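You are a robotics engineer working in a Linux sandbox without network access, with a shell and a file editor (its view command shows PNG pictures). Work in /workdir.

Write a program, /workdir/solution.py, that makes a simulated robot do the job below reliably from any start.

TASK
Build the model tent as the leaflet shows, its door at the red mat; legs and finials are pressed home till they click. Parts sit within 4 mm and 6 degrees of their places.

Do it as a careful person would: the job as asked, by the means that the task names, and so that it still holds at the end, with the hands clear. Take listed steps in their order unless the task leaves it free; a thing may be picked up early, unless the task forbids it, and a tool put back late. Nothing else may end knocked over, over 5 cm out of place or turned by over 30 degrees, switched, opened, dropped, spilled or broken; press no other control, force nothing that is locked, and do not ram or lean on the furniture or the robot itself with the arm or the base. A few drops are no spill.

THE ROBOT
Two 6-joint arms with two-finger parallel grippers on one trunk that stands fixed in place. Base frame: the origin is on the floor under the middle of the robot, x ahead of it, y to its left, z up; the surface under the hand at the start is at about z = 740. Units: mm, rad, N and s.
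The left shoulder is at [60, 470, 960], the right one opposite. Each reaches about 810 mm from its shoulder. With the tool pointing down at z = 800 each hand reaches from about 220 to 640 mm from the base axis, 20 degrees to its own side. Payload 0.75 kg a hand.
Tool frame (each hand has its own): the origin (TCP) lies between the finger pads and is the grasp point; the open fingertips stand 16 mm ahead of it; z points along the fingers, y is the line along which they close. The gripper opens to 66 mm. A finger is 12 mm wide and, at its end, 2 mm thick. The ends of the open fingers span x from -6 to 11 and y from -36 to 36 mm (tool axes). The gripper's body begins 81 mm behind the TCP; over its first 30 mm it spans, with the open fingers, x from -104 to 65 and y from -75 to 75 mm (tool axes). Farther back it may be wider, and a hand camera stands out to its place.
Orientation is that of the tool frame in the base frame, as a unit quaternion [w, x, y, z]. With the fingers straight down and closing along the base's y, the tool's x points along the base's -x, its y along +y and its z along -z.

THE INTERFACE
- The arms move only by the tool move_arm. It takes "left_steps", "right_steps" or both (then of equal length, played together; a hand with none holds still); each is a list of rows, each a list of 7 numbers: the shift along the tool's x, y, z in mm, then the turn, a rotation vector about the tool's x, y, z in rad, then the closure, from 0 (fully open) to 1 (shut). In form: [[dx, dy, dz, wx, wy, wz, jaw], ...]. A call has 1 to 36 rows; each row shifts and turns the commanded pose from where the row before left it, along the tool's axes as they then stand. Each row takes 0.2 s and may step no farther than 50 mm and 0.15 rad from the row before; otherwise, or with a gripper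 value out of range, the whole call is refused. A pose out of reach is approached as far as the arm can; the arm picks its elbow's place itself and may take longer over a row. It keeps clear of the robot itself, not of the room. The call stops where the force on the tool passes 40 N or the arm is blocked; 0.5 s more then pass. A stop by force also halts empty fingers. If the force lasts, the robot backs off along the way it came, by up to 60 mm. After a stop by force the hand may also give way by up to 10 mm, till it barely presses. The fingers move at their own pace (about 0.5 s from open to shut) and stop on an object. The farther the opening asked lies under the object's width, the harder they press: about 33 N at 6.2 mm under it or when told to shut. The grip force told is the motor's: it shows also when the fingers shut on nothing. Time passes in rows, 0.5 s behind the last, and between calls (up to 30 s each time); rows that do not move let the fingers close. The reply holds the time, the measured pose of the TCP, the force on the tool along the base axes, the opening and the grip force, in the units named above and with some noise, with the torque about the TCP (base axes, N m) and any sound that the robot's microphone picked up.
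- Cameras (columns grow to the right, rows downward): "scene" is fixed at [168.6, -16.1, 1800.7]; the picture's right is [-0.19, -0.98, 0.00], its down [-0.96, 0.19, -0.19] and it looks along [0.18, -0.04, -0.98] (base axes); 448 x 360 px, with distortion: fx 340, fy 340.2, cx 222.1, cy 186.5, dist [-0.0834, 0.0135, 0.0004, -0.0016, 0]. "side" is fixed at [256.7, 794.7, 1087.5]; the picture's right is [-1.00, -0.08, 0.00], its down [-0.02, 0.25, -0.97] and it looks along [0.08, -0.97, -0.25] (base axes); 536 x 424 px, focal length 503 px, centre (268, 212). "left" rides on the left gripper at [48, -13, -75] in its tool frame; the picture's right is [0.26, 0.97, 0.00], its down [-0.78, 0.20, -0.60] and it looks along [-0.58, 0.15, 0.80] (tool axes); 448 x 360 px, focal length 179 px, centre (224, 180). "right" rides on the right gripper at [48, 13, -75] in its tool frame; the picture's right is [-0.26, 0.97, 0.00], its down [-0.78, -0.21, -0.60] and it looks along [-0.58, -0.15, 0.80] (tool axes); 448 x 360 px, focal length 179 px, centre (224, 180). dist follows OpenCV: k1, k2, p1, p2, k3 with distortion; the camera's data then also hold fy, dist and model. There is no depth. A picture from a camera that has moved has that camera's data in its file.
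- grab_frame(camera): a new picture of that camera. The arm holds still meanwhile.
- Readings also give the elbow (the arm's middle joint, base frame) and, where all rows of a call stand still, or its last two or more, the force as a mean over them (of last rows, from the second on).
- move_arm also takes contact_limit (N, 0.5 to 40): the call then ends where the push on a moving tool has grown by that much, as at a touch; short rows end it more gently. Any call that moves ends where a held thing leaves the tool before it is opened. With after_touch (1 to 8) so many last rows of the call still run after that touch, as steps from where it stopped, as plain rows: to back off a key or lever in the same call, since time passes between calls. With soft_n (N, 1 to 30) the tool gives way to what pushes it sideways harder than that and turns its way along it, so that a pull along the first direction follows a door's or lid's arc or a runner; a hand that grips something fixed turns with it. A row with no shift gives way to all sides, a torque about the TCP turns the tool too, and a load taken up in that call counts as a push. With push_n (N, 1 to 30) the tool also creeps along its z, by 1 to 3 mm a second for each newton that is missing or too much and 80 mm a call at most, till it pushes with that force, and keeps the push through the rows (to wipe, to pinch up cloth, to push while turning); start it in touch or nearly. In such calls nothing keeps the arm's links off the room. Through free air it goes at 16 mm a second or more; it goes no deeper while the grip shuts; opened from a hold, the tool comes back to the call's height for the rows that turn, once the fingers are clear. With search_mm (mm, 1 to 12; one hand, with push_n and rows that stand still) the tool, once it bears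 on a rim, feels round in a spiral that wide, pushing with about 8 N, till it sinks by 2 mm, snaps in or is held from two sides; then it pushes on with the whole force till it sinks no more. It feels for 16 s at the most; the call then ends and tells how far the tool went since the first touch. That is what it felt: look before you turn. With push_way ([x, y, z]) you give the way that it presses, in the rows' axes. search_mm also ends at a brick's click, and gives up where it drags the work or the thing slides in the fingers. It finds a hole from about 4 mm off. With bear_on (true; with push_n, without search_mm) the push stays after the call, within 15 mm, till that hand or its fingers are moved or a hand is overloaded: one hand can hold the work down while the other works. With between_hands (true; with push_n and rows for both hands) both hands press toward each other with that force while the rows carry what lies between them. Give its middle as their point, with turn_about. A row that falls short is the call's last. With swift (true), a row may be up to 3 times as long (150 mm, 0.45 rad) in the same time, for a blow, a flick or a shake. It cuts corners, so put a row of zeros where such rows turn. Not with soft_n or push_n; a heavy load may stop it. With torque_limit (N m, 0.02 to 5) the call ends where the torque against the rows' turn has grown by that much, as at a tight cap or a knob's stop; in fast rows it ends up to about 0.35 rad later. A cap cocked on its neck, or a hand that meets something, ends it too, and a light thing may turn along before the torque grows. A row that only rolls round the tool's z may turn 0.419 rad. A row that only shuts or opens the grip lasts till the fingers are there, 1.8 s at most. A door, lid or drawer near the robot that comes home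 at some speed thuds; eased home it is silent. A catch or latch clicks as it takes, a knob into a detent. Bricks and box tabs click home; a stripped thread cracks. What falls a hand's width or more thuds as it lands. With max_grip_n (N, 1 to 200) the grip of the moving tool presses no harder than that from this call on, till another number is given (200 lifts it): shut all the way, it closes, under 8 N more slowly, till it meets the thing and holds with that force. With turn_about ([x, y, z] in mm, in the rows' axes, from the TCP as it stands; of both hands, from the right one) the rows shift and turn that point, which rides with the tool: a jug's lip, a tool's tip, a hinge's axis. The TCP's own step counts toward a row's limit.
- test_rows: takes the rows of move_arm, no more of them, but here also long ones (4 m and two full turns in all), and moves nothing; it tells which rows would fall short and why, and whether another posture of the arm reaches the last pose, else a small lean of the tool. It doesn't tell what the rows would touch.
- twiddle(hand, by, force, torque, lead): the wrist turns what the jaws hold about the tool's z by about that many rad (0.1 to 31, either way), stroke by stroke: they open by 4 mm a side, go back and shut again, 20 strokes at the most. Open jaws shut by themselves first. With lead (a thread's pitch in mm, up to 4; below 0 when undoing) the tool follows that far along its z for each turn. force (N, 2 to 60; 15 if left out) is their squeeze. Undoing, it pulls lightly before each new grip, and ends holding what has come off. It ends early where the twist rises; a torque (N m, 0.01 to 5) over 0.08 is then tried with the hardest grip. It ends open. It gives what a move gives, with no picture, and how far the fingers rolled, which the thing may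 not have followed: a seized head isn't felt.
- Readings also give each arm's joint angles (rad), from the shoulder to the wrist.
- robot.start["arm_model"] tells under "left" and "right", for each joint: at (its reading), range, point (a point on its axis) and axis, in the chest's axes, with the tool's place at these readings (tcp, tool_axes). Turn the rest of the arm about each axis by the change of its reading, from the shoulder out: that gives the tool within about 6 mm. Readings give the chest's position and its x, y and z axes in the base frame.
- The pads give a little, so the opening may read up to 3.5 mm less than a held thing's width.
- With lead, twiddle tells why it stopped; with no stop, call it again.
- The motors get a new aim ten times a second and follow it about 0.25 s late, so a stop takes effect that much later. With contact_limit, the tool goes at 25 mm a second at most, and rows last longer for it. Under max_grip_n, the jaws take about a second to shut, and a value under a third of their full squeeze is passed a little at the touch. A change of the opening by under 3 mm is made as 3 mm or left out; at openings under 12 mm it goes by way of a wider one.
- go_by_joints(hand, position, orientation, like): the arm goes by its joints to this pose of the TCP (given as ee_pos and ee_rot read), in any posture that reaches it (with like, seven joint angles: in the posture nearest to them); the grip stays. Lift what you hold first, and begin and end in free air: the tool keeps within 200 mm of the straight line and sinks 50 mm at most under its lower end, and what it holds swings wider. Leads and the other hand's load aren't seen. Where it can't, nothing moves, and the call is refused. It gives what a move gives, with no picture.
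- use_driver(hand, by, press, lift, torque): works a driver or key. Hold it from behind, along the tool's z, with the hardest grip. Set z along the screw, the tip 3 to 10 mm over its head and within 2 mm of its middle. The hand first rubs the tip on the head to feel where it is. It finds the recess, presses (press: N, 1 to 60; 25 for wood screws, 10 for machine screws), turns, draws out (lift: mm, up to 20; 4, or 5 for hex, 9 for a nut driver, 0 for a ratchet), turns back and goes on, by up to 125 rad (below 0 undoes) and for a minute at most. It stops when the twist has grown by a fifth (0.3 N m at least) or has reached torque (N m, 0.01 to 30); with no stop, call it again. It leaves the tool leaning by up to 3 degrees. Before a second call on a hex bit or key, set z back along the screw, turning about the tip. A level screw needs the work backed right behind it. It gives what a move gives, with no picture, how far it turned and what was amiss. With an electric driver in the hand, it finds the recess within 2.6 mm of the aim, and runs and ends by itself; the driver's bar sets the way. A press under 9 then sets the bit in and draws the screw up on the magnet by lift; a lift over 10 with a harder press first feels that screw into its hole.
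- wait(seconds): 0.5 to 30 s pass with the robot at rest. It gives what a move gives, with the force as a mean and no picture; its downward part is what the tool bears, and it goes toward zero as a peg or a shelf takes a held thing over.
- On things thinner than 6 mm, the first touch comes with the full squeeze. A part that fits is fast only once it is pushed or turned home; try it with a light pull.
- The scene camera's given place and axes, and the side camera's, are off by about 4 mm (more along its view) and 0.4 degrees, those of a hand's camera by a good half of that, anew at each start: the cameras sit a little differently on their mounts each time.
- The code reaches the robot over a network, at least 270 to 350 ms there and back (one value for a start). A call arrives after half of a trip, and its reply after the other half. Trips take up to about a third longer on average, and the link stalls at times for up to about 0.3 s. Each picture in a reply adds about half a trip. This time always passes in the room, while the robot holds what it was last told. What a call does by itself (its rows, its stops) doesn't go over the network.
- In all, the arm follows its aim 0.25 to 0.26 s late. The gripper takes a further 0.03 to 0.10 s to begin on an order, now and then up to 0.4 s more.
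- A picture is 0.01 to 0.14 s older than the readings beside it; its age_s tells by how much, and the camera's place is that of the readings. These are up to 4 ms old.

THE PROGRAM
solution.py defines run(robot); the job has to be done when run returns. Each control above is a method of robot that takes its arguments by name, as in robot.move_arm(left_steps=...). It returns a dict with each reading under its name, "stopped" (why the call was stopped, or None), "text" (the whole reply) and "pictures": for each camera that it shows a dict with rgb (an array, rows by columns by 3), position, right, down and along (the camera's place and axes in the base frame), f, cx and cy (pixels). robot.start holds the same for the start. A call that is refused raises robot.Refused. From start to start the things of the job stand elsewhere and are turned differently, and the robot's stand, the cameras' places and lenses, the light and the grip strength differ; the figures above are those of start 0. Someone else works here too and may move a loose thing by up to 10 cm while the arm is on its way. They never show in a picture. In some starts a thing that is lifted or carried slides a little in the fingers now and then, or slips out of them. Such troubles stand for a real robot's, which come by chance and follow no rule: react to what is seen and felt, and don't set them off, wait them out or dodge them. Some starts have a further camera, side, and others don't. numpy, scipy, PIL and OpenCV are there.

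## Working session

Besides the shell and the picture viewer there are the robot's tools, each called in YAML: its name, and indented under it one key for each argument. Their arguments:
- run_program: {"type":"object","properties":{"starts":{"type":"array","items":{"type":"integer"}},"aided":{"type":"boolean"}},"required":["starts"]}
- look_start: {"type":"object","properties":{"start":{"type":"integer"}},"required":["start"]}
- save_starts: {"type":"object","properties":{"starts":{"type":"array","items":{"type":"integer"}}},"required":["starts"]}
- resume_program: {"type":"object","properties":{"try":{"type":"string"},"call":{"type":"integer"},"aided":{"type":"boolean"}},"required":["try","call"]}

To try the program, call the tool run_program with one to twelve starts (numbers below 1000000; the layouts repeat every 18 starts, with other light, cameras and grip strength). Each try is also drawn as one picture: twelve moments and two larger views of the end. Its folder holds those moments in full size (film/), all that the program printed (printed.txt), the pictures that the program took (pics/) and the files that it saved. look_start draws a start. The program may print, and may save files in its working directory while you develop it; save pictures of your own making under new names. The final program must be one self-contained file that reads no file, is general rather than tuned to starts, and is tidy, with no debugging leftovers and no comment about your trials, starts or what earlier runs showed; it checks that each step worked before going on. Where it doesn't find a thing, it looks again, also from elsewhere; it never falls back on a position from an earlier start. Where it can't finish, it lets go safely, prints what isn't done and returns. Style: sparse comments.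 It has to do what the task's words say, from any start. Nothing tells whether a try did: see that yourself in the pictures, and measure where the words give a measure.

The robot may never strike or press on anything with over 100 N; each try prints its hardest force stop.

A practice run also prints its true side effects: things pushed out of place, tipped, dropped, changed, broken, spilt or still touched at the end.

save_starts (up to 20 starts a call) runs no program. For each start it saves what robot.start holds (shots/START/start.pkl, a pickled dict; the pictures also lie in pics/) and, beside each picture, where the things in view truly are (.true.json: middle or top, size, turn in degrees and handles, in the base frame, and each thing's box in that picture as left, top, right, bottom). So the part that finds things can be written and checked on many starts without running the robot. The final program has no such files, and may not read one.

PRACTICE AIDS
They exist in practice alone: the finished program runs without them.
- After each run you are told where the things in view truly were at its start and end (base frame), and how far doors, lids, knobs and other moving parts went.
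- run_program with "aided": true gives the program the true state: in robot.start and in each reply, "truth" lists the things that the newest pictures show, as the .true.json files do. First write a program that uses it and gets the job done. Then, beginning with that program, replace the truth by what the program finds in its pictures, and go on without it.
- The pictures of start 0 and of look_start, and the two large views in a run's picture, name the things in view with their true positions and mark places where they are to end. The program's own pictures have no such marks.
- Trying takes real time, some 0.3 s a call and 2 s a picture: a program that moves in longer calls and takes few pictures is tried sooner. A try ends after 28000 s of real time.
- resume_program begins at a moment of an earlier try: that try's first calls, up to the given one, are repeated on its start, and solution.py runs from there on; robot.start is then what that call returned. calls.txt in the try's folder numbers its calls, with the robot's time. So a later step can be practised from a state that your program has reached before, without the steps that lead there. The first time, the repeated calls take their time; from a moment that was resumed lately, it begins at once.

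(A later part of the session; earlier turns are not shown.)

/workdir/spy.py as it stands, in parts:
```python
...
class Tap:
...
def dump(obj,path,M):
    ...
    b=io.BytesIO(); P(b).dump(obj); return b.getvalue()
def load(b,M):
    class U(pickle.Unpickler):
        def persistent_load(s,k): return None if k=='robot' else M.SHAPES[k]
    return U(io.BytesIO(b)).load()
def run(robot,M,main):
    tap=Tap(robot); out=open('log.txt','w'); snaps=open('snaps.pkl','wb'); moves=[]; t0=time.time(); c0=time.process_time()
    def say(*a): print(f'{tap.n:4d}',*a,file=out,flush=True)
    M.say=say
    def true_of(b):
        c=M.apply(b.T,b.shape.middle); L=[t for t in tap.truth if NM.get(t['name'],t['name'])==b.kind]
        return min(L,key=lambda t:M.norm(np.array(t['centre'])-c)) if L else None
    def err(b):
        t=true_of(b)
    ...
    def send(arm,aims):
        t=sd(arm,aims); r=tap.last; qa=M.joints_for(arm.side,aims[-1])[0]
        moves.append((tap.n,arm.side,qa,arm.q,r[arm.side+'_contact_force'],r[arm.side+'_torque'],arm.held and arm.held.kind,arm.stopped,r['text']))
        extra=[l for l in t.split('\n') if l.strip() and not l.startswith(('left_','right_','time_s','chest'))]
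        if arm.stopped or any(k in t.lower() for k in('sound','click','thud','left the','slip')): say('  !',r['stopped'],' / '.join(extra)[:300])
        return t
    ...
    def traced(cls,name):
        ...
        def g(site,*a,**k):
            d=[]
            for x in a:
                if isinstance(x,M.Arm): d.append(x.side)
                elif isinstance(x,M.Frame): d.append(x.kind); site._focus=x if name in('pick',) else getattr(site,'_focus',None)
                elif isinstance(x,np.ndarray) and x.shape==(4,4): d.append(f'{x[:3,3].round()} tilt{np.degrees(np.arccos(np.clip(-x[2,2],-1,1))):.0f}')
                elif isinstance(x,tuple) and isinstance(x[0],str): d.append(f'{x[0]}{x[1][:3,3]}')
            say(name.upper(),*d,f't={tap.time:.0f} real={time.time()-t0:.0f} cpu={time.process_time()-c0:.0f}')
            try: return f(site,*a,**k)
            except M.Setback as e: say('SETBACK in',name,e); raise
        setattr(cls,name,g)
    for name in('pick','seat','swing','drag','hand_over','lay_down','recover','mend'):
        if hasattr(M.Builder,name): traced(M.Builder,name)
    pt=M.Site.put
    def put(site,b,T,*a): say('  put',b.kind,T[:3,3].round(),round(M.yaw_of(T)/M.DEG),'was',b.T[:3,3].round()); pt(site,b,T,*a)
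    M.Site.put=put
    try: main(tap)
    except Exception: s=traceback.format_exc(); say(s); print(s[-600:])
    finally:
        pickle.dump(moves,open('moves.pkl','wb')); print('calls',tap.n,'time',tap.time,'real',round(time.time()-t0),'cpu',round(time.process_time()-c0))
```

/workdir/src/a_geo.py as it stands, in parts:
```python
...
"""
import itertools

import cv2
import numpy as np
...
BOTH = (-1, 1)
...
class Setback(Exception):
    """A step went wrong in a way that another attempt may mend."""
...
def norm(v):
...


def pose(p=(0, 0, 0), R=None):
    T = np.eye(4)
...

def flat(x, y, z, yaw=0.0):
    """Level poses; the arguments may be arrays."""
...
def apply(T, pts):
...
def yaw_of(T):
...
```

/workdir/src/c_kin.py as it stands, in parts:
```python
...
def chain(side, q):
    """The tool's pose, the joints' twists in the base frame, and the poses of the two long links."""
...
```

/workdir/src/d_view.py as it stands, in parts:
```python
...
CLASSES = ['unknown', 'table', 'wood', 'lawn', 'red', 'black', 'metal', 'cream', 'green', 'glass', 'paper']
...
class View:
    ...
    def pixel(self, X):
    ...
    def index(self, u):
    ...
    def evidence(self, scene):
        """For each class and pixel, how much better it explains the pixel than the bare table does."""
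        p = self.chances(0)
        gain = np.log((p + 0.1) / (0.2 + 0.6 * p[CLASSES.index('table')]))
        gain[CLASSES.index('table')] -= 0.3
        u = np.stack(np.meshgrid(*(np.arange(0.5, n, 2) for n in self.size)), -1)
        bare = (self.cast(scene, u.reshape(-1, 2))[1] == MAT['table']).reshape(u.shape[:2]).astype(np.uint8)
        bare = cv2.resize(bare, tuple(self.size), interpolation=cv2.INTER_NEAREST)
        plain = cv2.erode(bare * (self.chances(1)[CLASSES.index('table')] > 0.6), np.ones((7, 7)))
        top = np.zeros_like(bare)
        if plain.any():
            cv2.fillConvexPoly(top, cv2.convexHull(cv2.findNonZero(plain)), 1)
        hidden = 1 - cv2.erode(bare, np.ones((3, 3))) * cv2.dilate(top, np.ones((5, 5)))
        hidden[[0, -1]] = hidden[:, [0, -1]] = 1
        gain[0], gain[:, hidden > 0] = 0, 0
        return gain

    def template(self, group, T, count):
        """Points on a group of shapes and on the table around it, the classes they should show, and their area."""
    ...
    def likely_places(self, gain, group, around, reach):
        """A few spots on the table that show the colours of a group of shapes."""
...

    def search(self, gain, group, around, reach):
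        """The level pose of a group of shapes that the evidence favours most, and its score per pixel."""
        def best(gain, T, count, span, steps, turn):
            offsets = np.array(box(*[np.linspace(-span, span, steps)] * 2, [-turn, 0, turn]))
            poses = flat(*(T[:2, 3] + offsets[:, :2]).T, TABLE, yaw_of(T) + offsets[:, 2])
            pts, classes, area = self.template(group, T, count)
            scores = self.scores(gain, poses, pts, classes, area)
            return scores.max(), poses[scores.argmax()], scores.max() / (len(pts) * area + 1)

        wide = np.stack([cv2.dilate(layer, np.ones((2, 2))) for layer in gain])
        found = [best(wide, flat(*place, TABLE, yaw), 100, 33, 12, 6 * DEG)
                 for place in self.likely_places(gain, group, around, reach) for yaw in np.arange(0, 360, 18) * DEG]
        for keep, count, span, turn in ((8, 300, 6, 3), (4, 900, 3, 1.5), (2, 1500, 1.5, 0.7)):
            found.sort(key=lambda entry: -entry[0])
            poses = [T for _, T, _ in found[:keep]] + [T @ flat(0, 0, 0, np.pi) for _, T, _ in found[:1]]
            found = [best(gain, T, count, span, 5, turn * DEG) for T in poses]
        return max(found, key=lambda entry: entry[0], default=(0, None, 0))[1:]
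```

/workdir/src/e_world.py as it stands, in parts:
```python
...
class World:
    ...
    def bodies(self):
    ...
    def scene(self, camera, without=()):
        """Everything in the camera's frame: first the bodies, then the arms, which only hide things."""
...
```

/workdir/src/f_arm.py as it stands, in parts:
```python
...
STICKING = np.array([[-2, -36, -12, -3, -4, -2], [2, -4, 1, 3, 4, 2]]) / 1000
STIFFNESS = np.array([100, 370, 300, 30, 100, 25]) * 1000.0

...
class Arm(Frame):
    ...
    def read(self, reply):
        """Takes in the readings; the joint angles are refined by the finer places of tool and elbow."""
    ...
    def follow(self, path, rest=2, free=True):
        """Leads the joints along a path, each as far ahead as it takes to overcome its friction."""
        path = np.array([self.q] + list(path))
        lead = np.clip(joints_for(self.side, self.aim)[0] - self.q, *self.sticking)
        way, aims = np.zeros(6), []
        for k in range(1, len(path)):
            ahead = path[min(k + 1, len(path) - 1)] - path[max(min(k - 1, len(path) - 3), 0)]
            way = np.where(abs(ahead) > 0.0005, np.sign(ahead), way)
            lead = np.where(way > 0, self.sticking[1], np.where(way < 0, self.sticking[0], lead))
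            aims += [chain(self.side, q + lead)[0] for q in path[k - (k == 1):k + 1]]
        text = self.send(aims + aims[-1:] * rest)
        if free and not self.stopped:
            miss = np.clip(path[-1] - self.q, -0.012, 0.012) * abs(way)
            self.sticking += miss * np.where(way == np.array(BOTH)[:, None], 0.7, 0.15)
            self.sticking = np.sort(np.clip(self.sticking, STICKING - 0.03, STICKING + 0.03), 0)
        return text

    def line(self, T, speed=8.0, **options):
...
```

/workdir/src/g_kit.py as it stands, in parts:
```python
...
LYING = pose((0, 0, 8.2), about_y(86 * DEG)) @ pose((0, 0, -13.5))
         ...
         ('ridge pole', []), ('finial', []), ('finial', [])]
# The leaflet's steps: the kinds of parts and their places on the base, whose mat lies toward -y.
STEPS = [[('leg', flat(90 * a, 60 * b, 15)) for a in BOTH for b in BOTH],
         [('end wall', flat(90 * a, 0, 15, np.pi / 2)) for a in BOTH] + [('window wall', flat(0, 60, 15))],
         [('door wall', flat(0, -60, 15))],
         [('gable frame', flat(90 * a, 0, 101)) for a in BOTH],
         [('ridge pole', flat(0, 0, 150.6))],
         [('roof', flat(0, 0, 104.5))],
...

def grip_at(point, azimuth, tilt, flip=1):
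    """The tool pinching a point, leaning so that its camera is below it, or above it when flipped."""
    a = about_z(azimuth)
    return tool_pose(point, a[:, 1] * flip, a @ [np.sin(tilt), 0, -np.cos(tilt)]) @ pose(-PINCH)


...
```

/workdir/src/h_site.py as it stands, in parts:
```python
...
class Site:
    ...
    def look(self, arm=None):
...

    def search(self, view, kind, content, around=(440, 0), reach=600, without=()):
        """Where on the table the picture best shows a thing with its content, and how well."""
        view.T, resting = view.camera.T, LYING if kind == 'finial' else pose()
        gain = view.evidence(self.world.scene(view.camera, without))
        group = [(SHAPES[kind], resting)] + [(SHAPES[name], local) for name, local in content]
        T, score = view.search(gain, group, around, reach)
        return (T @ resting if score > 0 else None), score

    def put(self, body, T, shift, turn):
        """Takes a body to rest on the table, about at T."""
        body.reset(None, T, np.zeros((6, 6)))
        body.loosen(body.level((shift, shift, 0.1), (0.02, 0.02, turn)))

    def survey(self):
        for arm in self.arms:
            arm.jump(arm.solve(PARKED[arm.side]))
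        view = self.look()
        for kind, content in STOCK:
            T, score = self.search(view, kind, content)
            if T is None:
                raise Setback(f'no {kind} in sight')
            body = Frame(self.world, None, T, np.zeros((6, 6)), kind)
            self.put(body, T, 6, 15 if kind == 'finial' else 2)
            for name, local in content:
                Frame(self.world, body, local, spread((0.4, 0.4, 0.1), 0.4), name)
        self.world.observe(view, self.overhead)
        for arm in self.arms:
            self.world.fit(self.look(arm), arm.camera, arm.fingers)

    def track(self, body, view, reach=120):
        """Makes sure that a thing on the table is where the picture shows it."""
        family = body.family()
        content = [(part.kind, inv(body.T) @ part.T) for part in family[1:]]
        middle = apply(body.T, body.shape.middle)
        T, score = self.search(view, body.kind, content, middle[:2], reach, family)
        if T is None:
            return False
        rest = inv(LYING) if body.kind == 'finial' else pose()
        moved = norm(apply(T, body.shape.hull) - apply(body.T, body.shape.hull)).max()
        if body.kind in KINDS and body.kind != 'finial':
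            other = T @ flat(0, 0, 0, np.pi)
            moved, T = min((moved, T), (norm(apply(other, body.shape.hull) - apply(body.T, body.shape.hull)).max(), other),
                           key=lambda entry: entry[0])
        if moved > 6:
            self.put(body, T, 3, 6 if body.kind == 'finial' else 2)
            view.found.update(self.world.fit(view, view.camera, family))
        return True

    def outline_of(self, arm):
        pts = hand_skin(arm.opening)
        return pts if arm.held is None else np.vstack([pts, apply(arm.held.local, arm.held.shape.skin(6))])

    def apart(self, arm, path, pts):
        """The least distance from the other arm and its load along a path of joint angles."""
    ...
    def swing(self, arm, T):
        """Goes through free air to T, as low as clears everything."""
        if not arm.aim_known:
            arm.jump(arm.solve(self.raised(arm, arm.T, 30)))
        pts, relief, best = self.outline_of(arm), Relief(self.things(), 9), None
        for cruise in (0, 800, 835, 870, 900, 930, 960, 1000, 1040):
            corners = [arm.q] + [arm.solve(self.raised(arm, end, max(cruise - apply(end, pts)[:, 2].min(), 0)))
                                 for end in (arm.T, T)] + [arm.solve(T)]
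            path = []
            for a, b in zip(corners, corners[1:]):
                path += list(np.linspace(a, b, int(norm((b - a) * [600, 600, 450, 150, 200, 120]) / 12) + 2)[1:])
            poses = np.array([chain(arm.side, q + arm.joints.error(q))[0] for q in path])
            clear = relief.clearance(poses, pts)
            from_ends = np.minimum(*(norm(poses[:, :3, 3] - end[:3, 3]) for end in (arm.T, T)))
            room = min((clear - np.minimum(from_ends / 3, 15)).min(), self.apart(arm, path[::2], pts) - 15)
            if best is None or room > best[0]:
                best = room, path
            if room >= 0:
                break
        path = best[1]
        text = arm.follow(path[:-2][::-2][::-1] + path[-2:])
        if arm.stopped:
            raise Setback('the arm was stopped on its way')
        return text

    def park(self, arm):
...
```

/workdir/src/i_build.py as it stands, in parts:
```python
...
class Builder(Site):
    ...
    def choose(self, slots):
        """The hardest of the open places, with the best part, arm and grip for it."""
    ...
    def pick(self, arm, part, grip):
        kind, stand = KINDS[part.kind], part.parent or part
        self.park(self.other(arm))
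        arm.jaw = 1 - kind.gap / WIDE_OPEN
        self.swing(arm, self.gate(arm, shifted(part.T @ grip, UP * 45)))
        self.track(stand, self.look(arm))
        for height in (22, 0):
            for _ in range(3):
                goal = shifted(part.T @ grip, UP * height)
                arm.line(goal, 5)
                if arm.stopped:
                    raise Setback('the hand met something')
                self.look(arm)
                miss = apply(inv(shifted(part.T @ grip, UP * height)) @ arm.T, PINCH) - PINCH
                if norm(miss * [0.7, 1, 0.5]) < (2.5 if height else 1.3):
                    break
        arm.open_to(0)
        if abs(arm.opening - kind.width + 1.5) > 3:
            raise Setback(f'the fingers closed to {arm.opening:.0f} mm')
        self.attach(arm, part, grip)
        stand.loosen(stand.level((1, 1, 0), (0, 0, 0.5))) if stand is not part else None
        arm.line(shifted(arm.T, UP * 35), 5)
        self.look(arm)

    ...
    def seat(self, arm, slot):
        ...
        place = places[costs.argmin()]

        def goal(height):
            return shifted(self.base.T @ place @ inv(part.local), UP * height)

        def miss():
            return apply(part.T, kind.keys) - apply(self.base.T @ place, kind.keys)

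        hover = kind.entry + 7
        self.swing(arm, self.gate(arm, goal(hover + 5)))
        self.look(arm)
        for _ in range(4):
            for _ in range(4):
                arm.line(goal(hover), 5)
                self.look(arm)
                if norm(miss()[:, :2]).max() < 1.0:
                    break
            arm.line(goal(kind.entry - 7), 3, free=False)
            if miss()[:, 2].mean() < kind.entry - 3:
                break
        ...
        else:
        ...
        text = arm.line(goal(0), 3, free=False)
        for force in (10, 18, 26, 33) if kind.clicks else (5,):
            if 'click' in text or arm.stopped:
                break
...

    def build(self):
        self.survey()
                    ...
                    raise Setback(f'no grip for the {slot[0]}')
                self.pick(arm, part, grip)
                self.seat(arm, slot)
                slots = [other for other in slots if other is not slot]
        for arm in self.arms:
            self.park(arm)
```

```bash
cd /workdir; python3 - <<'E'
s=open('src/d_view.py').read()
a=s.index("    def search(self, gain, group, around, reach):")
s=s[:a]+'''    def polish(self, gain, group, T, count, span, steps, turn):
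        """The best of the level poses around T: its score, the pose, and the score per pixel."""
        offsets = np.array(box(*[np.linspace(-span, span, steps)] * 2, [-turn * DEG, 0, turn * DEG]))
        poses = flat(*(T[:2, 3] + offsets[:, :2]).T, TABLE, yaw_of(T) + offsets[:, 2])
        pts, classes, area = self.template(group, T, count)
        scores = self.scores(gain, poses, pts, classes, area)
        return scores.max(), poses[scores.argmax()], scores.max() / (len(pts) * area + 1)

    def search(self, gain, group, around, reach):
        """The level poses of a group of shapes that the evidence favours, the best first."""
        wide = np.stack([cv2.dilate(layer, np.ones((2, 2))) for layer in gain])
        found = [self.polish(wide, group, flat(*place, TABLE, yaw), 100, 33, 12, 6)
                 for place in self.likely_places(gain, group, around, reach) for yaw in np.arange(0, 360, 18) * DEG]
        for keep, count, span, turn in ((8, 300, 6, 3), (4, 900, 3, 1.5), (2, 1500, 1.5, 0.7)):
            found.sort(key=lambda entry: -entry[0])
            poses = [T for _, T, _ in found[:keep]] + [T @ flat(0, 0, 0, np.pi) for _, T, _ in found[:1]]
            found = [self.polish(gain, group, T, count, span, 5, turn) for T in poses]
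        return sorted(found, key=lambda entry: -entry[0])
'''
open('src/d_view.py','w').write(s)
s=open('src/h_site.py').read()
a=s.index("    def search(self, view"); b=s.index("    def put(")
s=s[:a]+'''    def search(self, view, kind, content, known=None, reach=600):
        """Where on the table the picture best shows a thing with its content; a known place has the benefit of the doubt."""
        view.T, resting = view.camera.T, LYING if kind == 'finial' else pose()
        gain = view.evidence(self.world.scene(view.camera, known.family() if known else ()))
        group = [(SHAPES[kind], resting)] + [(SHAPES[name], local) for name, local in content]
        old = known.T @ inv(resting) if known else flat(440, 0, TABLE)
        found = view.search(gain, group, old[:2, 3], reach)
        if known:
            found = [(score * (1 + 0.05 * np.cos(yaw_of(T) - yaw_of(old))), T, share) for score, T, share in found]
            score, _, share = view.polish(gain, group, old, 1500, 1.5, 3, 1)
            found.append((score * 1.15 + 10, old, share))
        score, T, share = max(found, key=lambda entry: entry[0], default=(0, old, 0))
        return T @ resting, share

'''+s[b:]
s=s.replace("            if T is None:\n                raise Setback(f'no {kind}","            if score < 0.05:\n                raise Setback(f'no {kind}")
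a=s.index("    def track("); b=s.index("    def outline_of(")
s=s[:a]+'''    def track(self, body, view, reach=120):
        """Finds a thing on the table again, and tells how far it has moved."""
        family = body.family()
        T, share = self.search(view, body.kind, [(part.kind, inv(body.T) @ part.T) for part in family[1:]], body, reach)
        moved = norm(apply(T, body.shape.hull) - apply(body.T, body.shape.hull)).max()
        if moved > 2:
            self.put(body, T, 3, 6 if body.kind == 'finial' else 2)
            view.found.update(self.world.fit(view, view.camera, family))
        return moved

'''+s[b:]
open('src/h_site.py','w').write(s)
s=open('src/i_build.py').read()
s=s.replace("        self.track(stand, self.look(arm))\n","        if self.track(stand, self.look(arm)) > 8:\n            raise Setback(f'the {part.kind} has moved')\n")
s=s.replace("""                self.pick(arm, part, grip)
                self.seat""","""                try:
                    self.pick(arm, part, grip)
                except Setback as e:
                    if 'moved' in str(e):
                        continue
                    raise
                self.seat""")
open('src/i_build.py','w').write(s)
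s=open('spy.py').read()
s=s.replace("print(s[-600:])","print(s[-200:])").replace("not l.startswith(('left_','right_','time_s','chest'))","not l.startswith(('left_','right_','time_s','chest')) and 'joints allow' not in l")
open('spy.py','w').write(s)
E
```

```text
(no output)
```

run_program:
  starts: [13]
  aided: true

```text
start 13: the program ran to its end; ended at 234 s after 107 calls; force stops 0; side effects: none; picture: runs/014_start13/film.png
truly, at the start (base frame, mm): model base middle [467.0, -21.0, 757.0], turned -94.0 degrees; end wall middle [434.0, -271.0, 791.0], turned -84.0 degrees; end wall middle [472.0, -268.0, 791.0], turned -84.0 degrees; door wall middle [510.0, -264.0, 791.0], turned -84.0 degrees; window wall middle [548.0, -260.0, 791.0], turned -84.0 degrees; gable frame middle [300.0, 258.0, 788.0], turned 7.0 degrees; gable frame middle [351.0, 264.0, 788.0], turned 7.0 degrees; ridge pole middle [380.0, -384.0, 746.0], turned -94.0 degrees; striped roof middle [568.0, 359.0, 778.0], turned -19.0 degrees; tent leg middle [301.0, 64.0, 800.0], turned -79.0 degrees; tent leg middle [309.0, 23.0, 800.0], turned -79.0 degrees; tent leg middle [317.0, -18.0, 800.0], turned -79.0 degrees; tent leg middle [325.0, -59.0, 800.0], turned -79.0 degrees; finial middle [284.0, -148.0, 748.0], turned -91.0 degrees; finial middle [337.0, -191.0, 748.0], turned 158.0 degrees; gable holder middle [325.0, 261.0, 751.0], turned -83.0 degrees
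truly, at the end (base frame, mm): model base middle [465.0, -23.0, 757.0], turned -95.0 degrees; end wall middle [434.0, -271.0, 791.0], turned -84.0 degrees; end wall middle [472.0, -268.0, 791.0], turned -84.0 degrees; door wall middle [510.0, -264.0, 791.0], turned -84.0 degrees; window wall middle [548.0, -260.0, 791.0], turned -84.0 degrees; gable frame middle [300.0, 258.0, 788.0], turned 7.0 degrees; gable frame middle [351.0, 264.0, 788.0], turned 7.0 degrees; ridge pole middle [380.0, -384.0, 746.0], turned -94.0 degrees; striped roof middle [568.0, 359.0, 778.0], turned -19.0 degrees; tent leg middle [532.0, 62.0, 805.0], turned 24.0 degrees; tent leg middle [398.0, -108.0, 805.0], turned 161.0 degrees; tent leg middle [517.0, -118.0, 805.0], turned -172.0 degrees; tent leg middle [324.0, -61.0, 800.0], turned -78.0 degrees; finial middle [284.0, -148.0, 748.0], turned -91.0 degrees; finial middle [337.0, -191.0, 748.0], turned 158.0 degrees; leg holder middle [311.0, 1.0, 753.0], turned -78.0 degrees
te,*a,**k)
                ~^^^^^^^^^^^^^
  File "/workdir/src/i_build.py", line 58, in pick
    raise Setback(f'the fingers closed to {arm.opening:.0f} mm')
a_geo.Setback: the fingers closed to 0 mm

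calls 107 time 234.1 real 245 cpu 13
```

```bash
cd /workdir; cat runs/014_start13/log.txt | grep -v "   put" | head -130 | cut -c1-230
```

```text
   3   look s  | 
   4   look l  | 
   5   look r  | 
   5 PICK left leg [-0.  0. 83.] tilt20 t=5 real=15 cpu=6
   5 SWING left [309.  62. 878.] tilt20 t=5 real=15 cpu=6
   8   look l base689/64 leg 257/63 leg68/67 | leg[ 5.1 -0.6 -0. ]t0/0  base[ 5.7 -1.4  0. ]-0.1
   9   line [ -9.1  -6.9 -24.1] miss [-0.1  1.1 -1.2] rot [ 0.5  0.3 -0.1] F [ 1. -0.  2.] o 27.9
  10   look l base637/66 leg 284/61 leg86/59 | leg[ 5.1 -0.6  0. ]t0/0  base[ 5.6 -1.4  0. ]-0.2
  11   line [ -0.9  -0.5 -20.2] miss [-1.3  0.4 -0.4] rot [-0.2  0.1  0. ] F [1. 0. 2.] o 27.9
  12   look l base575/64 leg 312/61 leg103/62 | leg[ 5.3 -0.6  0. ]t0/0  base[ 5.6 -1.4  0. ]-0.2
  14   line [ 0.  0. 35.] miss [-0.3  0.3 -2.7] rot [0.4 0.3 0.2] F [ 0.  0. -4.] o 10.5
  15   look l base626/66 leg108/68 | leg[ 5.8 -1.4  0.9]t0/0  base[ 5.6 -1.4  0. ]-0.2
  15 SEAT left leg[-90.  60.  15.] t=35 real=40 cpu=7
  15 SWING left [539.  63. 868.] tilt19 t=35 real=40 cpu=7
  17   look l base851/64 leg103/71 | leg[ 5.6 -1.1  0.3]t0/1 true-in-base[-89.6  60.7  95. ] est[-89.5  61.1  95.3] yaw-60 tilt1 foot45 base[ 5.2 -0.9  0. ]-0.2
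  18   line [-1.1  0.6 -3.3] miss [-0.4  0.4 -0.6] rot [ 0.2  0.2 -0. ] F [ 8. -6.  0.] o 10.5
  19   look l base860/67 leg103/70 | leg[ 5.4 -1.  -0.5]t0/1 true-in-base[-90.6  59.6  92. ] est[-90.5  59.8  91.5] yaw-60 tilt1 foot42 base[ 5.2 -0.9  0. ]-0.2
  20   line [  0.1  -0.4 -13.5] miss [-0.1 -0.2  0.3] rot [-0.1 -0.1 -0.1] F [ 3. -2.  2.] o 10.5
  21   line [  0.1   0.2 -13.3] miss [-0.5 -0.2  1.1] rot [-0.1 -0.1 -0.2] F [ 2. -2.  7.] o 10.5
  22   push [ -0.  -0. -10.] at [-1.   0.4  0.9] rot [-0.1 -0.  -0.2] F [ 2. -2. 13.]
  23   push [ -0.  -0. -18.] at [-1.7  1.2 -0.2] rot [ 0.1  0.1 -0.1] F [ 3. -2. 13.]
  24   push [ -0.  -0. -26.] at [-3.2  2.1 -2.9] rot [ 0.2  0.5 -0.3] F [ 6. -6. 17.]
  25   push [ -0.  -0. -33.] at [-4.7  3.5 -7.4] rot [ 0.7  1.  -0.3] F [ 8. -5. 20.]
  26   look l base808/66 leg89/28 | leg[ 0.6  2.2 -7.2]t1/1 true-in-base[-90.5  59.6  65. ] est[-93.3  54.9  57.7] yaw-61 tilt1 foot15 base[ 5.1 -0.9  0. ]-0.1
  28   line [ 0.  0. 30.] miss [-1.3  1.4 -5.6] rot [ 0.4  0.4 -0.2] F [ 1. -0. -3.] o 27.5
  29   look l base508/65 leg104/78 | leg[ 5.3 -1.2  0. ]t0/0 true-in-base[-90.5  59.7  65. ] est[-90.   60.1  65. ] yaw-61 tilt0 foot15 base[ 5.  -0.7  0. ]-0.1
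  29 PICK right leg [ 1.  1. 82.] tilt10 t=63 real=77 cpu=7
  29 SWING left [ 339.  392. 1038.] tilt35 t=63 real=77 cpu=7
  31 SWING right [328. -59. 877.] tilt10 t=76 real=87 cpu=8
  34   look r base720/64 leg 200/56 leg59/73 | leg[ 3.3 -1.4  0. ]t0/0 true-in-base[  48.2 -138.9   60. ] est[  48.  -139.7   60. ] yaw15 tilt0 foot10 base[ 4.1 -1.7  0. ]-0.2
  34 SETBACK in pick the leg has moved
  34 PICK right leg [-1. -1. 82.] tilt10 t=86 real=96 cpu=8
  34 SWING right [319. -17. 877.] tilt10 t=86 real=97 cpu=8
  36   look r base730/58 leg 194/56 leg60/67 | leg[ 3.2 -0.9 -0. ]t0/0  base[ 4.1 -1.6  0. ]-0.2
  37   line [ -1.9  -0.5 -21.4] miss [-1.7 -0.2 -0.8] rot [-0.1  0.2  0.4] F [-0.  0.  2.] o 27.9
  38   look r base729/57 leg 203/54 leg71/66 | leg[ 3.2 -1.   0. ]t0/0  base[ 4.1 -1.6  0. ]-0.2
  39   line [  0.5  -0.3 -21.3] miss [-0.  -0.   0.1] rot [-0.3 -0.   0.1] F [-1.  1.  2.] o 27.9
  40   look r base752/60 leg 215/51 leg89/65 | leg[ 3.2 -1.   0. ]t0/0  base[ 4.2 -1.6  0. ]-0.2
  42   line [ 0.  0. 35.] miss [ 0.2 -0.5 -6.2] rot [-0.5  0.3 -0. ] F [-0. -0. -3.] o 10.5
  43   look r base735/58 leg87/58 | leg[ 4.1 -1.3  0.1]t1/1  base[ 4.2 -1.6  0. ]-0.2
  43 SEAT right leg[90. 60. 15.] t=102 real=113 cpu=9
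  43 SWING right [ 525. -116.  868.] tilt10 t=102 real=113 cpu=9
  45   look r base1026/56 leg87/67 | leg[ 3.3 -1.9  0.4]t0/0 true-in-base[88.6 61.8 98. ] est[88.5 61.6 98.4] yaw-75 tilt0 foot48 base[ 3.5 -2.   0. ]-0.3
  46   line [-1.6 -1.2 -6.4] miss [ 0.2  0.8 -0.9] rot [ 0.1 -0.1 -0.3] F [1. 2. 2.] o 10.5
  47   look r base1005/57 leg87/70 | leg[ 3.3 -1.7  0.3]t0/0 true-in-base[89.7 60.9 91. ] est[89.4 60.7 91.2] yaw-75 tilt0 foot41 base[ 3.5 -2.   0. ]-0.3
  48   line [-0.7 -0.5  0.8] miss [-1.9 -0.4 -2.6] rot [-0.2  0.3  0.4] F [ 6.  4. -1.] o 10.5
  49   look r base1039/57 leg87/69 | leg[ 2.9 -2.  -0.1]t0/0 true-in-base[90.8 59.  90. ] est[90.9 58.4 89.9] yaw-75 tilt0 foot40 base[ 3.5 -2.   0. ]-0.3
  50   line [1.6 0.6 2.1] miss [2.3 1.2 5.3] rot [ 0.6 -0.3 -0. ] F [-3. -2. -2.] o 10.5
  51   look r base1012/56 leg87/67 | leg[ 3.7 -1.7  0.6]t1/1 true-in-base[88.5 62.8 97. ] est[88.3 62.9 97.6] yaw-75 tilt1 foot47 base[ 3.5 -2.   0. ]-0.3
  52   line [-2.9 -1.2 -5.6] miss [-0.2 -0.2 -0.2] rot [0.3 0.1 0.1] F [-2. -2.  2.] o 10.5
  53   look r base1030/57 leg87/70 | leg[ 2.7 -2.2  0. ]t0/0 true-in-base[89.7 60.9 92. ] est[90.  60.1 92. ] yaw-75 tilt0 foot42 base[ 3.5 -2.   0. ]-0.3
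  54   line [ -0.2   0.1 -14. ] miss [-0.2  1.2 -0.2] rot [-0.2 -0.1  0.2] F [2. 0. 2.] o 10.5
  55   line [  0.2  -1.2 -12.8] miss [-0.1  0.9  1. ] rot [ 0.3  0.2 -0.4] F [1. 1. 7.] o 10.5
  56   push [ -0.  -0. -10.] at [-0.6  0.3 -0.4] rot [-0.1 -0.1 -0.2] F [ 4.  4. 12.]
  57   push [ -0.  -0. -18.] at [-1.   0.  -0.5] rot [-0.2  0.  -0.2] F [ 1.  2. 12.]
  58   push [ -0.  -0. -26.] at [-1.1 -0.2 -0.8] rot [-0.3 -0.  -0.1] F [ 9.  8. 18.]
  59   push [ -0.  -0. -33.] at [-3.  -1.7 -4.9] rot [-0.6  0.3 -0.1] F [10.  8. 18.]
  60   look r base814/59 leg72/31 | leg[ 1.  -4.5 -4.3]t1/0 true-in-base[89.8 59.9 65. ] est[92.5 57.6 60.7] yaw-77 tilt0 foot15 base[ 3.4 -1.9  0. ]-0.3
  62   line [ 0.  0. 30.] miss [-2.9 -2.  -5.7] rot [-0.5  0.9  0. ] F [-0.  1. -3.] o 27.5
  63   look r base720/47 leg95/74 | leg[ 2.5 -2.3  0.3]t0/0 true-in-base[89.7 60.8 65. ] est[90.  60.1 65.3] yaw-77 tilt0 foot15 base[ 3.2 -2.1  0. ]-0.2
  63 PICK right leg [-2.  1. 82.] tilt5 t=136 real=154 cpu=10
  63 SWING right [312.  24. 877.] tilt5 t=136 real=154 cpu=10
  65   look r base947/62 leg 301/58 leg56/66 | leg[ 3.6 -0.9  0. ]t0/0  base[ 3.3 -2.1  0. ]-0.2
  66   line [  1.4  -1.5 -23.5] miss [-1.4  0.2  0.4] rot [ 0.1  0.  -0.3] F [ 0. -2.  1.] o 27.5
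  67   look r base850/60 leg 332/54 leg70/68 | leg[ 3.8 -1.   0. ]t0/0  base[ 3.3 -2.2  0. ]-0.3
  68   line [  0.7  -0.5 -22.2] miss [0.7 1.5 1.8] rot [ 0.2 -0.1 -0.4] F [1. 1. 2.] o 27.5
  69   look r base773/58 leg 351/54 leg83/70 | leg[ 3.8 -1.1  0.1]t0/0  base[ 3.3 -2.2  0. ]-0.3
  70   line [-1.4 -1.5 -1.8] miss [1.1 0.8 1.4] rot [ 0.2 -0.1  0.1] F [ 3.  7. -2.] o 27.5
  71   look r base770/59 leg 348/53 leg85/69 | leg[ 3.8 -1.2  0.1]t0/0  base[ 3.3 -2.2  0. ]-0.3
  72   line [-1.5 -1.1 -1.6] miss [0.4 0.2 0.9] rot [ 0.1 -0.   0.1] F [ 5.  8. -1.] o 27.5
  73   look r base766/58 leg 350/54 leg85/72 | leg[ 3.9 -1.2  0.1]t0/0  base[ 3.3 -2.3  0. ]-0.3
  75   line [ 0.  0. 35.] miss [-1.4 -1.4 -3.4] rot [-0.3  0.3 -0. ] F [-1. -1. -3.] o 10.5
  76   look r base898/61 leg88/55 | leg[ 4.3 -1.4 -0.1]t1/1  base[ 3.3 -2.3  0. ]-0.3
  76 SEAT right leg[ 90. -60.  15.] t=158 real=175 cpu=11
  76 SWING right [ 405. -110.  870.] tilt5 t=158 real=175 cpu=11
  78   look r base1006/64 leg89/58 fini28/20 | leg[ 3.2 -2.4  0.3]t0/0 true-in-base[ 90.7 -59.3  99. ] est[ 90.8 -59.3  99.3] yaw75 tilt0 foot49 base[ 3.3 -2.3  0.1]-0.3
  79   line [-0.5  0.7 -7.3] miss [-0.4 -0.6 -0.8] rot [0.1 0.  0.1] F [-0. -0.  2.] o 10.5
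  80   look r base1004/63 wall33/29 leg87/59 fini31/20 | leg[ 2.8 -2.5  0.4]t0/0 true-in-base[ 89.8 -60.4  91. ] est[ 90.  -60.9  91.3] yaw75 tilt0 foot41 base[ 3.3 -2.3  0.1]-0.3
  81   line [  0.8  -0.  -13.3] miss [-0. -0. -0.] rot [ 0.  -0.   0.2] F [2. 1. 2.] o 10.5
  82   line [  0.   0. -13.] miss [0.3 0.2 0.9] rot [ 0.1 -0.1 -0.1] F [ 0. -0.  8.] o 10.5
  83   push [ -0.  -0. -10.] at [ 0.7 -0.1  0.6] rot [ 0.3  0.1 -0.1] F [ 2.  2. 14.]
  84   push [ -0.  -0. -18.] at [ 0.4 -0.9 -0.4] rot [ 0.1  0.1 -0. ] F [ 3.  3. 20.]
  85   push [ -0.  -0. -26.] at [ 0.2 -1.2 -1.1] rot [ 0.1  0.1 -0. ] F [ 5.  6. 21.]
  86   push [ -0.  -0. -33.] at [ 0.1 -1.4 -2.2] rot [ 0.2  0.1 -0. ] F [ 6.  6. 22.]
  87   look r base916/61 wall56/26 leg71/51 fini35/19 | leg[ 2.5 -2.1 -2. ]t0/0 true-in-base[ 90.7 -59.3  65. ] est[ 90.6 -60.1  63. ] yaw76 tilt0 foot15 base[ 3.3 -2.3  0.1]-0.3
  90   line [-28.3  28.3 170. ] miss [-1.6  0.5  4.5] rot [ 0.4 -0.1 -0.5] F [ 0.  0. -3.] o 27.5
  91   look r base977/63 leg29/71 | leg[ 3.2 -2.2  0. ]t0/0 true-in-base[ 90.3 -59.7  65. ] est[ 90.1 -60.1  65. ] yaw76 tilt0 foot15 base[ 3.5 -2.4  0.1]0.3
  91 PICK left leg [-1.  2. 82.] tilt5 t=194 real=216 cpu=12
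  91 SWING right [ 339. -392. 1038.] tilt35 t=194 real=216 cpu=12
  93 SWING left [304.  62. 877.] tilt5 t=207 real=223 cpu=12
  96   look l base649/65 leg 245/60 leg56/18 | leg[-21.8 122.    0. ]t0/0  base[ 3.4 -2.3  0.1]0.3
  97   line [ -0.6   1.7 -25. ] miss [-2.4  2.1 -1.5] rot [ 0.2  0.3 -0.2] F [ 0. -1.  1.] o 27.5
  98   look l base557/61 leg 271/54 leg69/17 | leg[-21.8 121.9   0. ]t0/0  base[ 3.3 -2.4  0.1]0.3
  99   line [ 2.5 -2.   1.9] miss [-0.8  0.1 -0.2] rot [-0.1 -0.1  0.2] F [-3.  4.  2.] o 27.5
 100   look l base565/62 leg 268/55 leg73/15 | leg[-21.8 121.9   0. ]t0/0  base[ 3.3 -2.4  0.1]0.2
 101   line [  0.7   0.3 -21.6] miss [-1.5  1.  -1.6] rot [0.3 0.2 0. ] F [-0.  1.  2.] o 27.5
 102   look l base531/54 leg 302/55 leg92/21 | leg[-21.9 121.9   0. ]t0/0  base[ 3.3 -2.5  0.1]0.2
 103   line [ 1.6 -0.7  1.8] miss [-0.2 -2.2  0.5] rot [-0.4  0.2  0. ] F [-1.  0. -2.] o 27.5
 104   look l base542/54 leg 305/57 leg86/18 | leg[-21.9 121.9   0. ]t0/0  base[ 3.3 -2.5  0.1]0.2
 105   line [ 0.3  2.8 -0.7] miss [ 0.2 -0.7  0.7] rot [-0.1 -0.   0.1] F [ 2. -6. -3.] o 27.5
 106   look l base547/54 leg 298/53 leg88/19 | leg[-21.9 121.9   0. ]t0/0  base[ 3.3 -2.5  0.1]0.2
 107 SETBACK in pick the fingers closed to 0 mm
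 107 Traceback (most recent call last):
  File "/workdir/spy.py", line 91, in run
    try: main(tap)
         ~~~~^^^^^
  File "solution.py", line 3, in <lambda>
    def run(robot): spy.run(robot,M,lambda r:M.Builder(r).build())
                                             ~~~~~~~~~~~~~~~~~~^^
  File "/workdir/src/i_build.py", line 125, in build
    self.pick(arm, part, grip)
    ~~~~~~~~~^^^^^^^^^^^^^^^^^
  File "/workdir/spy.py", line 83, in g
    try: return f(site,*a,**k)
                ~^^^^^^^^^^^^^
  File "/workdir/src/i_build.py", line 58, in pick
    raise Setback(f'the fingers closed to {arm.opening:.0f} mm')
a_geo.Setback: the fingers closed to 0 mm
```

```bash
cd /workdir; python3 - <<'E'
import pickle,numpy as np,sys
sys.path.insert(0,'src')
from c_kin import *
np.set_printoptions(precision=1,suppress=True,linewidth=200)
m=pickle.load(open('runs/014_start13/moves.pkl','rb'))
import collections
c=collections.Counter(l.split(':')[0][:40] for x in m for l in x[-1].split('\n')); print(c)
for n,side,qa,q,F,tq,held,st,text in m:
    if n in (20,21,22,23,24,25,54,55,56,57,58,59,81,82,83,84,85,86):
        T,J,_=chain(side,q); tau=-J.T@np.r_[F,np.array(tq)*1000+np.cross(T[:3,3],F)]/1000
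        print(n,(qa-q)*1000,tau.round(2).tolist(),F,[l for l in text.split('\n') if l.startswith(side+'_grasp')])
E
cat runs/014_start13/printed.txt | tail -3; grep -i -E "click|sound" runs/014_start13/*.txt | head
```

```text
Counter({'time_s': 60, 'left_ee_pos': 60, 'left_ee_rot': 60, 'left_contact_force': 60, 'left_mean force': 60, 'left_torque': 60, 'left_opening': 60, 'left_grasp_force': 60, 'left_joint angles': 60, 'left_elbow': 60, 'right_ee_pos': 60, 'right_ee_rot': 60, 'right_contact_force': 60, 'right_mean force': 60, 'right_torque': 60, 'right_opening': 60, 'right_grasp_force': 60, 'right_joint angles': 60, 'right_elbow': 60, 'chest position': 60, 'chest axes': 60, 'right joints allow a turn about the tool': 37, "left joints allow a turn about the tool'": 23, 'heard': 3})
20 [-3.4 -6.  -2.4  0.3 -3.  -5.7] [-0.4, 1.74, 1.63, -0.2, 0.72, -0.02] [3.1, -1.8, 2.3] ['left_grasp_force: 33.0']
21 [-2.9 -3.2 -5.2  1.2 -2.2 -7. ] [0.2, 4.29, 3.0, -0.05, 0.82, -0.04] [2.5, -2.5, 6.6] ['left_grasp_force: 32.3']
22 [-4.  15.7  2.6 -1.6 13.2 -3.8] [-0.15, 8.74, 5.59, -0.12, 1.57, -0.02] [2.3, -1.6, 13.1] ['left_grasp_force: 33.5']
23 [-3.7 29.5  8.9 -3.6 17.2 -0.6] [-0.3, 8.81, 5.74, -0.11, 1.72, 0.02] [2.7, -1.7, 13.0] ['left_grasp_force: 33.1']
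24 [-4.2 42.9 10.9  0.  24.1 -5.4] [0.03, 12.01, 8.57, -0.13, 2.91, -0.01] [6.5, -5.6, 17.2] ['left_grasp_force: 32.8']
25 [-4.4 48.5 18.4  0.2 23.4 -5.2] [-0.83, 13.55, 9.51, -0.33, 3.15, -0.02] [7.8, -4.8, 19.5] ['left_grasp_force: 33.2']
54 [  2.4 -11.4   4.1  -2.3  -7.2   8.2] [0.44, 1.04, 0.89, 0.11, 0.26, -0.01] [1.9, 0.5, 1.7] ['right_grasp_force: 33.2']
55 [ 0.3 -7.7  1.2 -2.3 -5.6  3.2] [-0.27, 3.93, 2.4, -0.13, 0.3, -0.03] [1.0, 1.4, 6.8] ['right_grasp_force: 32.9']
56 [-2.2  8.9  5.4 -4.4 11.5  1.3] [-0.3, 7.96, 5.57, -0.29, 1.58, -0.04] [3.9, 3.7, 12.3] ['right_grasp_force: 33.1']
57 [-2.2 21.4 14.1 -6.1 11.6  1.4] [-0.82, 7.78, 4.85, -0.45, 1.1, -0.01] [0.8, 2.4, 12.4] ['right_grasp_force: 33.1']
58 [-2.5 33.9 21.7 -6.  14.3  1.4] [-0.51, 12.21, 9.27, -0.44, 2.92, -0.03] [9.1, 8.1, 18.5] ['right_grasp_force: 32.8']
59 [-3.2 43.6 18.3 -5.6 20.8  1.5] [0.2, 12.0, 9.3, -0.21, 3.05, -0.03] [10.3, 7.5, 17.9] ['right_grasp_force: 32.9']
81 [ 3.6 -3.5 -4.  -4.4  1.7  1.7] [0.12, 1.25, 1.15, 0.11, 0.28, -0.02] [1.5, 1.3, 2.3] ['right_grasp_force: 32.6']
82 [ 3.4 -2.6 -2.3 -3.1  0.4  6.1] [0.24, 3.66, 1.83, 0.14, -0.28, 0.01] [0.2, -0.5, 7.8] ['right_grasp_force: 33.3']
83 [ 2.2 10.9  5.7 -0.3  1.9  1.8] [-0.05, 7.25, 4.54, 0.09, 0.42, 0.01] [1.6, 1.8, 14.0] ['right_grasp_force: 33.4']
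84 [ 2.4 20.9 10.7  3.1  1.7  1.8] [0.33, 10.49, 6.75, 0.25, 0.78, -0.03] [3.3, 2.6, 20.0] ['right_grasp_force: 32.5']
85 [ 2.6 32.2 14.5  5.5  4.9  1.8] [-0.3, 11.38, 8.3, 0.12, 1.56, -0.02] [5.3, 6.5, 20.9] ['right_grasp_force: 33.3']
86 [ 2.7 41.6 16.9  7.5  9.8  1.7] [-0.05, 11.84, 8.57, 0.2, 1.65, 0.01] [5.6, 6.0, 21.6] ['right_grasp_force: 32.7']
a_geo.Setback: the fingers closed to 0 mm

calls 107 time 234.1 real 245 cpu 13
```

```bash
cd /workdir; python3 - <<'E'
import pickle
m=pickle.load(open('runs/014_start13/moves.pkl','rb'))
for x in m:
    for l in x[-1].split('\n'):
        if l.startswith('heard'): print(x[0],l)
print(m[15][-1])
E
```

```text
23 heard: snap
56 heard: snap
84 heard: snap
time_s: 76.0
left_ee_pos: [333.7, 391.4, 1046.8]
left_ee_rot: [0.254, 0.489, 0.816, -0.177]
left_contact_force: [4.8, -0.6, 0.7]
left_mean force: [4.52, -0.56, 0.72]
left_torque: [0.09, -0.09, 0.09]
left_opening: 27.5
left_grasp_force: 0.0
left_joint angles: [-0.126, -0.422, 0.0, 2.159, 0.632, 1.262, -1.36]
left_elbow: [-7.9, 460.8, 1258.0]
right_ee_pos: [338.7, -392.4, 1033.8]
right_ee_rot: [0.246, -0.512, 0.806, 0.164]
right_contact_force: [0.1, 0.2, 0.4]
right_mean force: [0.29, 0.07, 0.06]
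right_torque: [0.03, 0.02, -0.01]
right_opening: 66.0
right_grasp_force: 0.0
right_joint angles: [-0.108, -0.389, 0.0, 2.168, 0.607, 1.227, -1.412]
right_elbow: [1.0, -464.0, 1260.0]
left joints allow a turn about the tool's z of: [1.571, -4.363]
chest position: [-0.1, 0.1, 960.0]
chest axes: [[1.0, 0.0, 0.0], [0.0, 1.0, 0.0], [0.0, 0.0, 1.0]]
```

```bash
cd /workdir; python3 - <<'E'
s=open('src/f_arm.py').read()
s=s.replace("[100, 370, 300, 30, 100, 25]","[100, 270, 330, 30, 100, 25]").replace("0.7, 0.15)","0.45, 0.1)")
open('src/f_arm.py','w').write(s)
s=open('src/d_view.py').read()
s=s.replace("        gain[CLASSES.index('table')] -= 0.3\n","        gain[CLASSES.index('table')] -= 0.3\n        gain[CLASSES.index('metal')] = np.maximum(gain[CLASSES.index('metal')], 0)\n")
open('src/d_view.py','w').write(s)
s=open('src/h_site.py').read()
s=s.replace("""            found = [(score * (1 + 0.05 * np.cos(yaw_of(T) - yaw_of(old))), T, share) for score, T, share in found]
""","""            found = [entry for entry in found if kind == 'finial' or np.cos(yaw_of(entry[1]) - yaw_of(old)) > 0]
""")
s=s.replace("""            room = min((clear - np.minimum(from_ends / 3, 15)).min(), self.apart(arm, path[::2], pts) - 15)
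            if best is None or room > best[0]:
                best = room, path
            if room >= 0:
                break
""","""            lack = (np.maximum(np.minimum(from_ends / 3, 15) - clear, 0).sum()
                    + 5 * max(15 - self.apart(arm, path[::2], pts), 0))
            if best is None or lack < best[0] - 1:
                best = lack, path
            if lack < 1:
                break
""")
open('src/h_site.py','w').write(s)
s=open('src/i_build.py').read()
s=s.replace("""        for force in (10, 18, 26, 33) if kind.clicks else (5,):
            if 'click' in text or arm.stopped:""","""        for force in (11, 15, 19, 24, 30) if kind.clicks else (4,):
            if 'snap' in text or arm.stopped:""")
a=s.index("    def build(self):")
s=s[:a]+'''    def open_slots(self):
        for step in STEPS:
            slots = [slot for slot in step if slot not in self.filled]
            if slots:
                return slots
        return []

    def begin(self):
        self.survey()
        self.base, = [body for body in self.world.bodies() if body.kind == 'base']
        self.filled = {}

    def advance(self):
        cost, slot, arm, part, grip = self.choose(self.open_slots())
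        if not np.isfinite(cost):
            raise Setback(f'no grip for the {slot.kind}')
        try:
            self.pick(arm, part, grip)
        except Setback as e:
            if 'moved' in str(e):
                return
            raise
        self.seat(arm, slot)
        self.filled[slot] = part

    def build(self):
        while self.open_slots():
            self.advance()
        for arm in self.arms:
            self.park(arm)
'''
s=s.replace("slot[0]","slot.kind").replace("slot[1]","slot.T")
s=s.replace("""        self.look(arm)
        for _ in range(4):
            for _ in range(4):
                arm.line(goal(hover), 5)
                self.look(arm)
                if norm(miss()[:, :2]).max() < 1.0:
                    break
""","""        self.look(arm)
        for _ in range(4):
            for height in (hover + 2, hover - 1, hover - 4):
                arm.line(goal(height), 5)
                self.look(arm)
                if norm(miss()[:, :2]).max() < 1.0:
                    break
""").replace("hover = kind.entry + 7","hover = kind.entry + 8").replace("goal(hover + 5)","goal(hover + 10)")
open('src/i_build.py','w').write(s)
s=open('src/g_kit.py').read()
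a=s.index("STEPS = "); b=s.index("def grip_at")
s=s[:a]+'''STEPS = [[Slot('leg', 90 * a, 60 * b, 15) for a in BOTH for b in BOTH],
         [Slot('end wall', 90 * a, 0, 15, np.pi / 2) for a in BOTH] + [Slot('window wall', 0, 60, 15)],
         [Slot('door wall', 0, -60, 15)],
         [Slot('gable frame', 90 * a, 0, 101) for a in BOTH],
         [Slot('ridge pole', 0, 0, 150.6)],
         [Slot('roof', 0, 0, 104.5)],
         [Slot('finial', 90 * a, 0, 165) for a in BOTH]]


'''+s[b:]
s=s.replace("# The leaflet's steps: the kinds of parts and their places on the base, whose mat lies toward -y.\n",'''

class Slot(namedtuple('Slot', 'kind x y z yaw', defaults=[0])):
    """A part's place on the base, whose mat lies toward -y."""

    @property
    def T(self):
        return flat(*self[1:])


''')
open('src/g_kit.py','w').write(s)
s=open('src/a_geo.py').read()
s=s.replace("import itertools\n","import itertools\nfrom collections import namedtuple\n")
open('src/a_geo.py','w').write(s)
s=open('spy.py').read()
s=s.replace("def load(b,M):","def load(b,M,tap=None):").replace("return None if k=='robot'","return tap if k=='robot'")
s=s.replace("d.append(f'{x[0]}{x[1][:3,3]}')","d.append(str(tuple(x[:3])))").replace("('sound','click','thud','left the','slip')","('heard','left the','slip')")
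s=s.replace("""    try: main(tap)
""","""    ad=M.Builder.advance
    def advance(site):
        open(f'state_{tap.n}.pkl','wb').write(dump(site,None,M)); say('STATE'); return ad(site)
    M.Builder.advance=advance
    try:
        if resume:
            tap.n=resume[1]; site=load(open(f'/workdir/runs/{resume[0]}/state_{resume[1]}.pkl','rb').read(),M,tap); site.build()
        else: main(tap)
""").replace("def run(robot,M,main):","def run(robot,M,main,resume=None):")
s=s.replace("'mean force' not in l","").replace("and 'joints allow' not in l","and 'joints allow' not in l")
open('spy.py','w').write(s)
E
cat > solution.py <<'E'
import sys; sys.path.insert(0,'/workdir')
import spy, i_build as M
def main(r):
    b=M.Builder(r); b.begin(); b.build()
def run(robot): spy.run(robot,M,main)
E
python3 -c "import solution"
```

```text
(no output)
```

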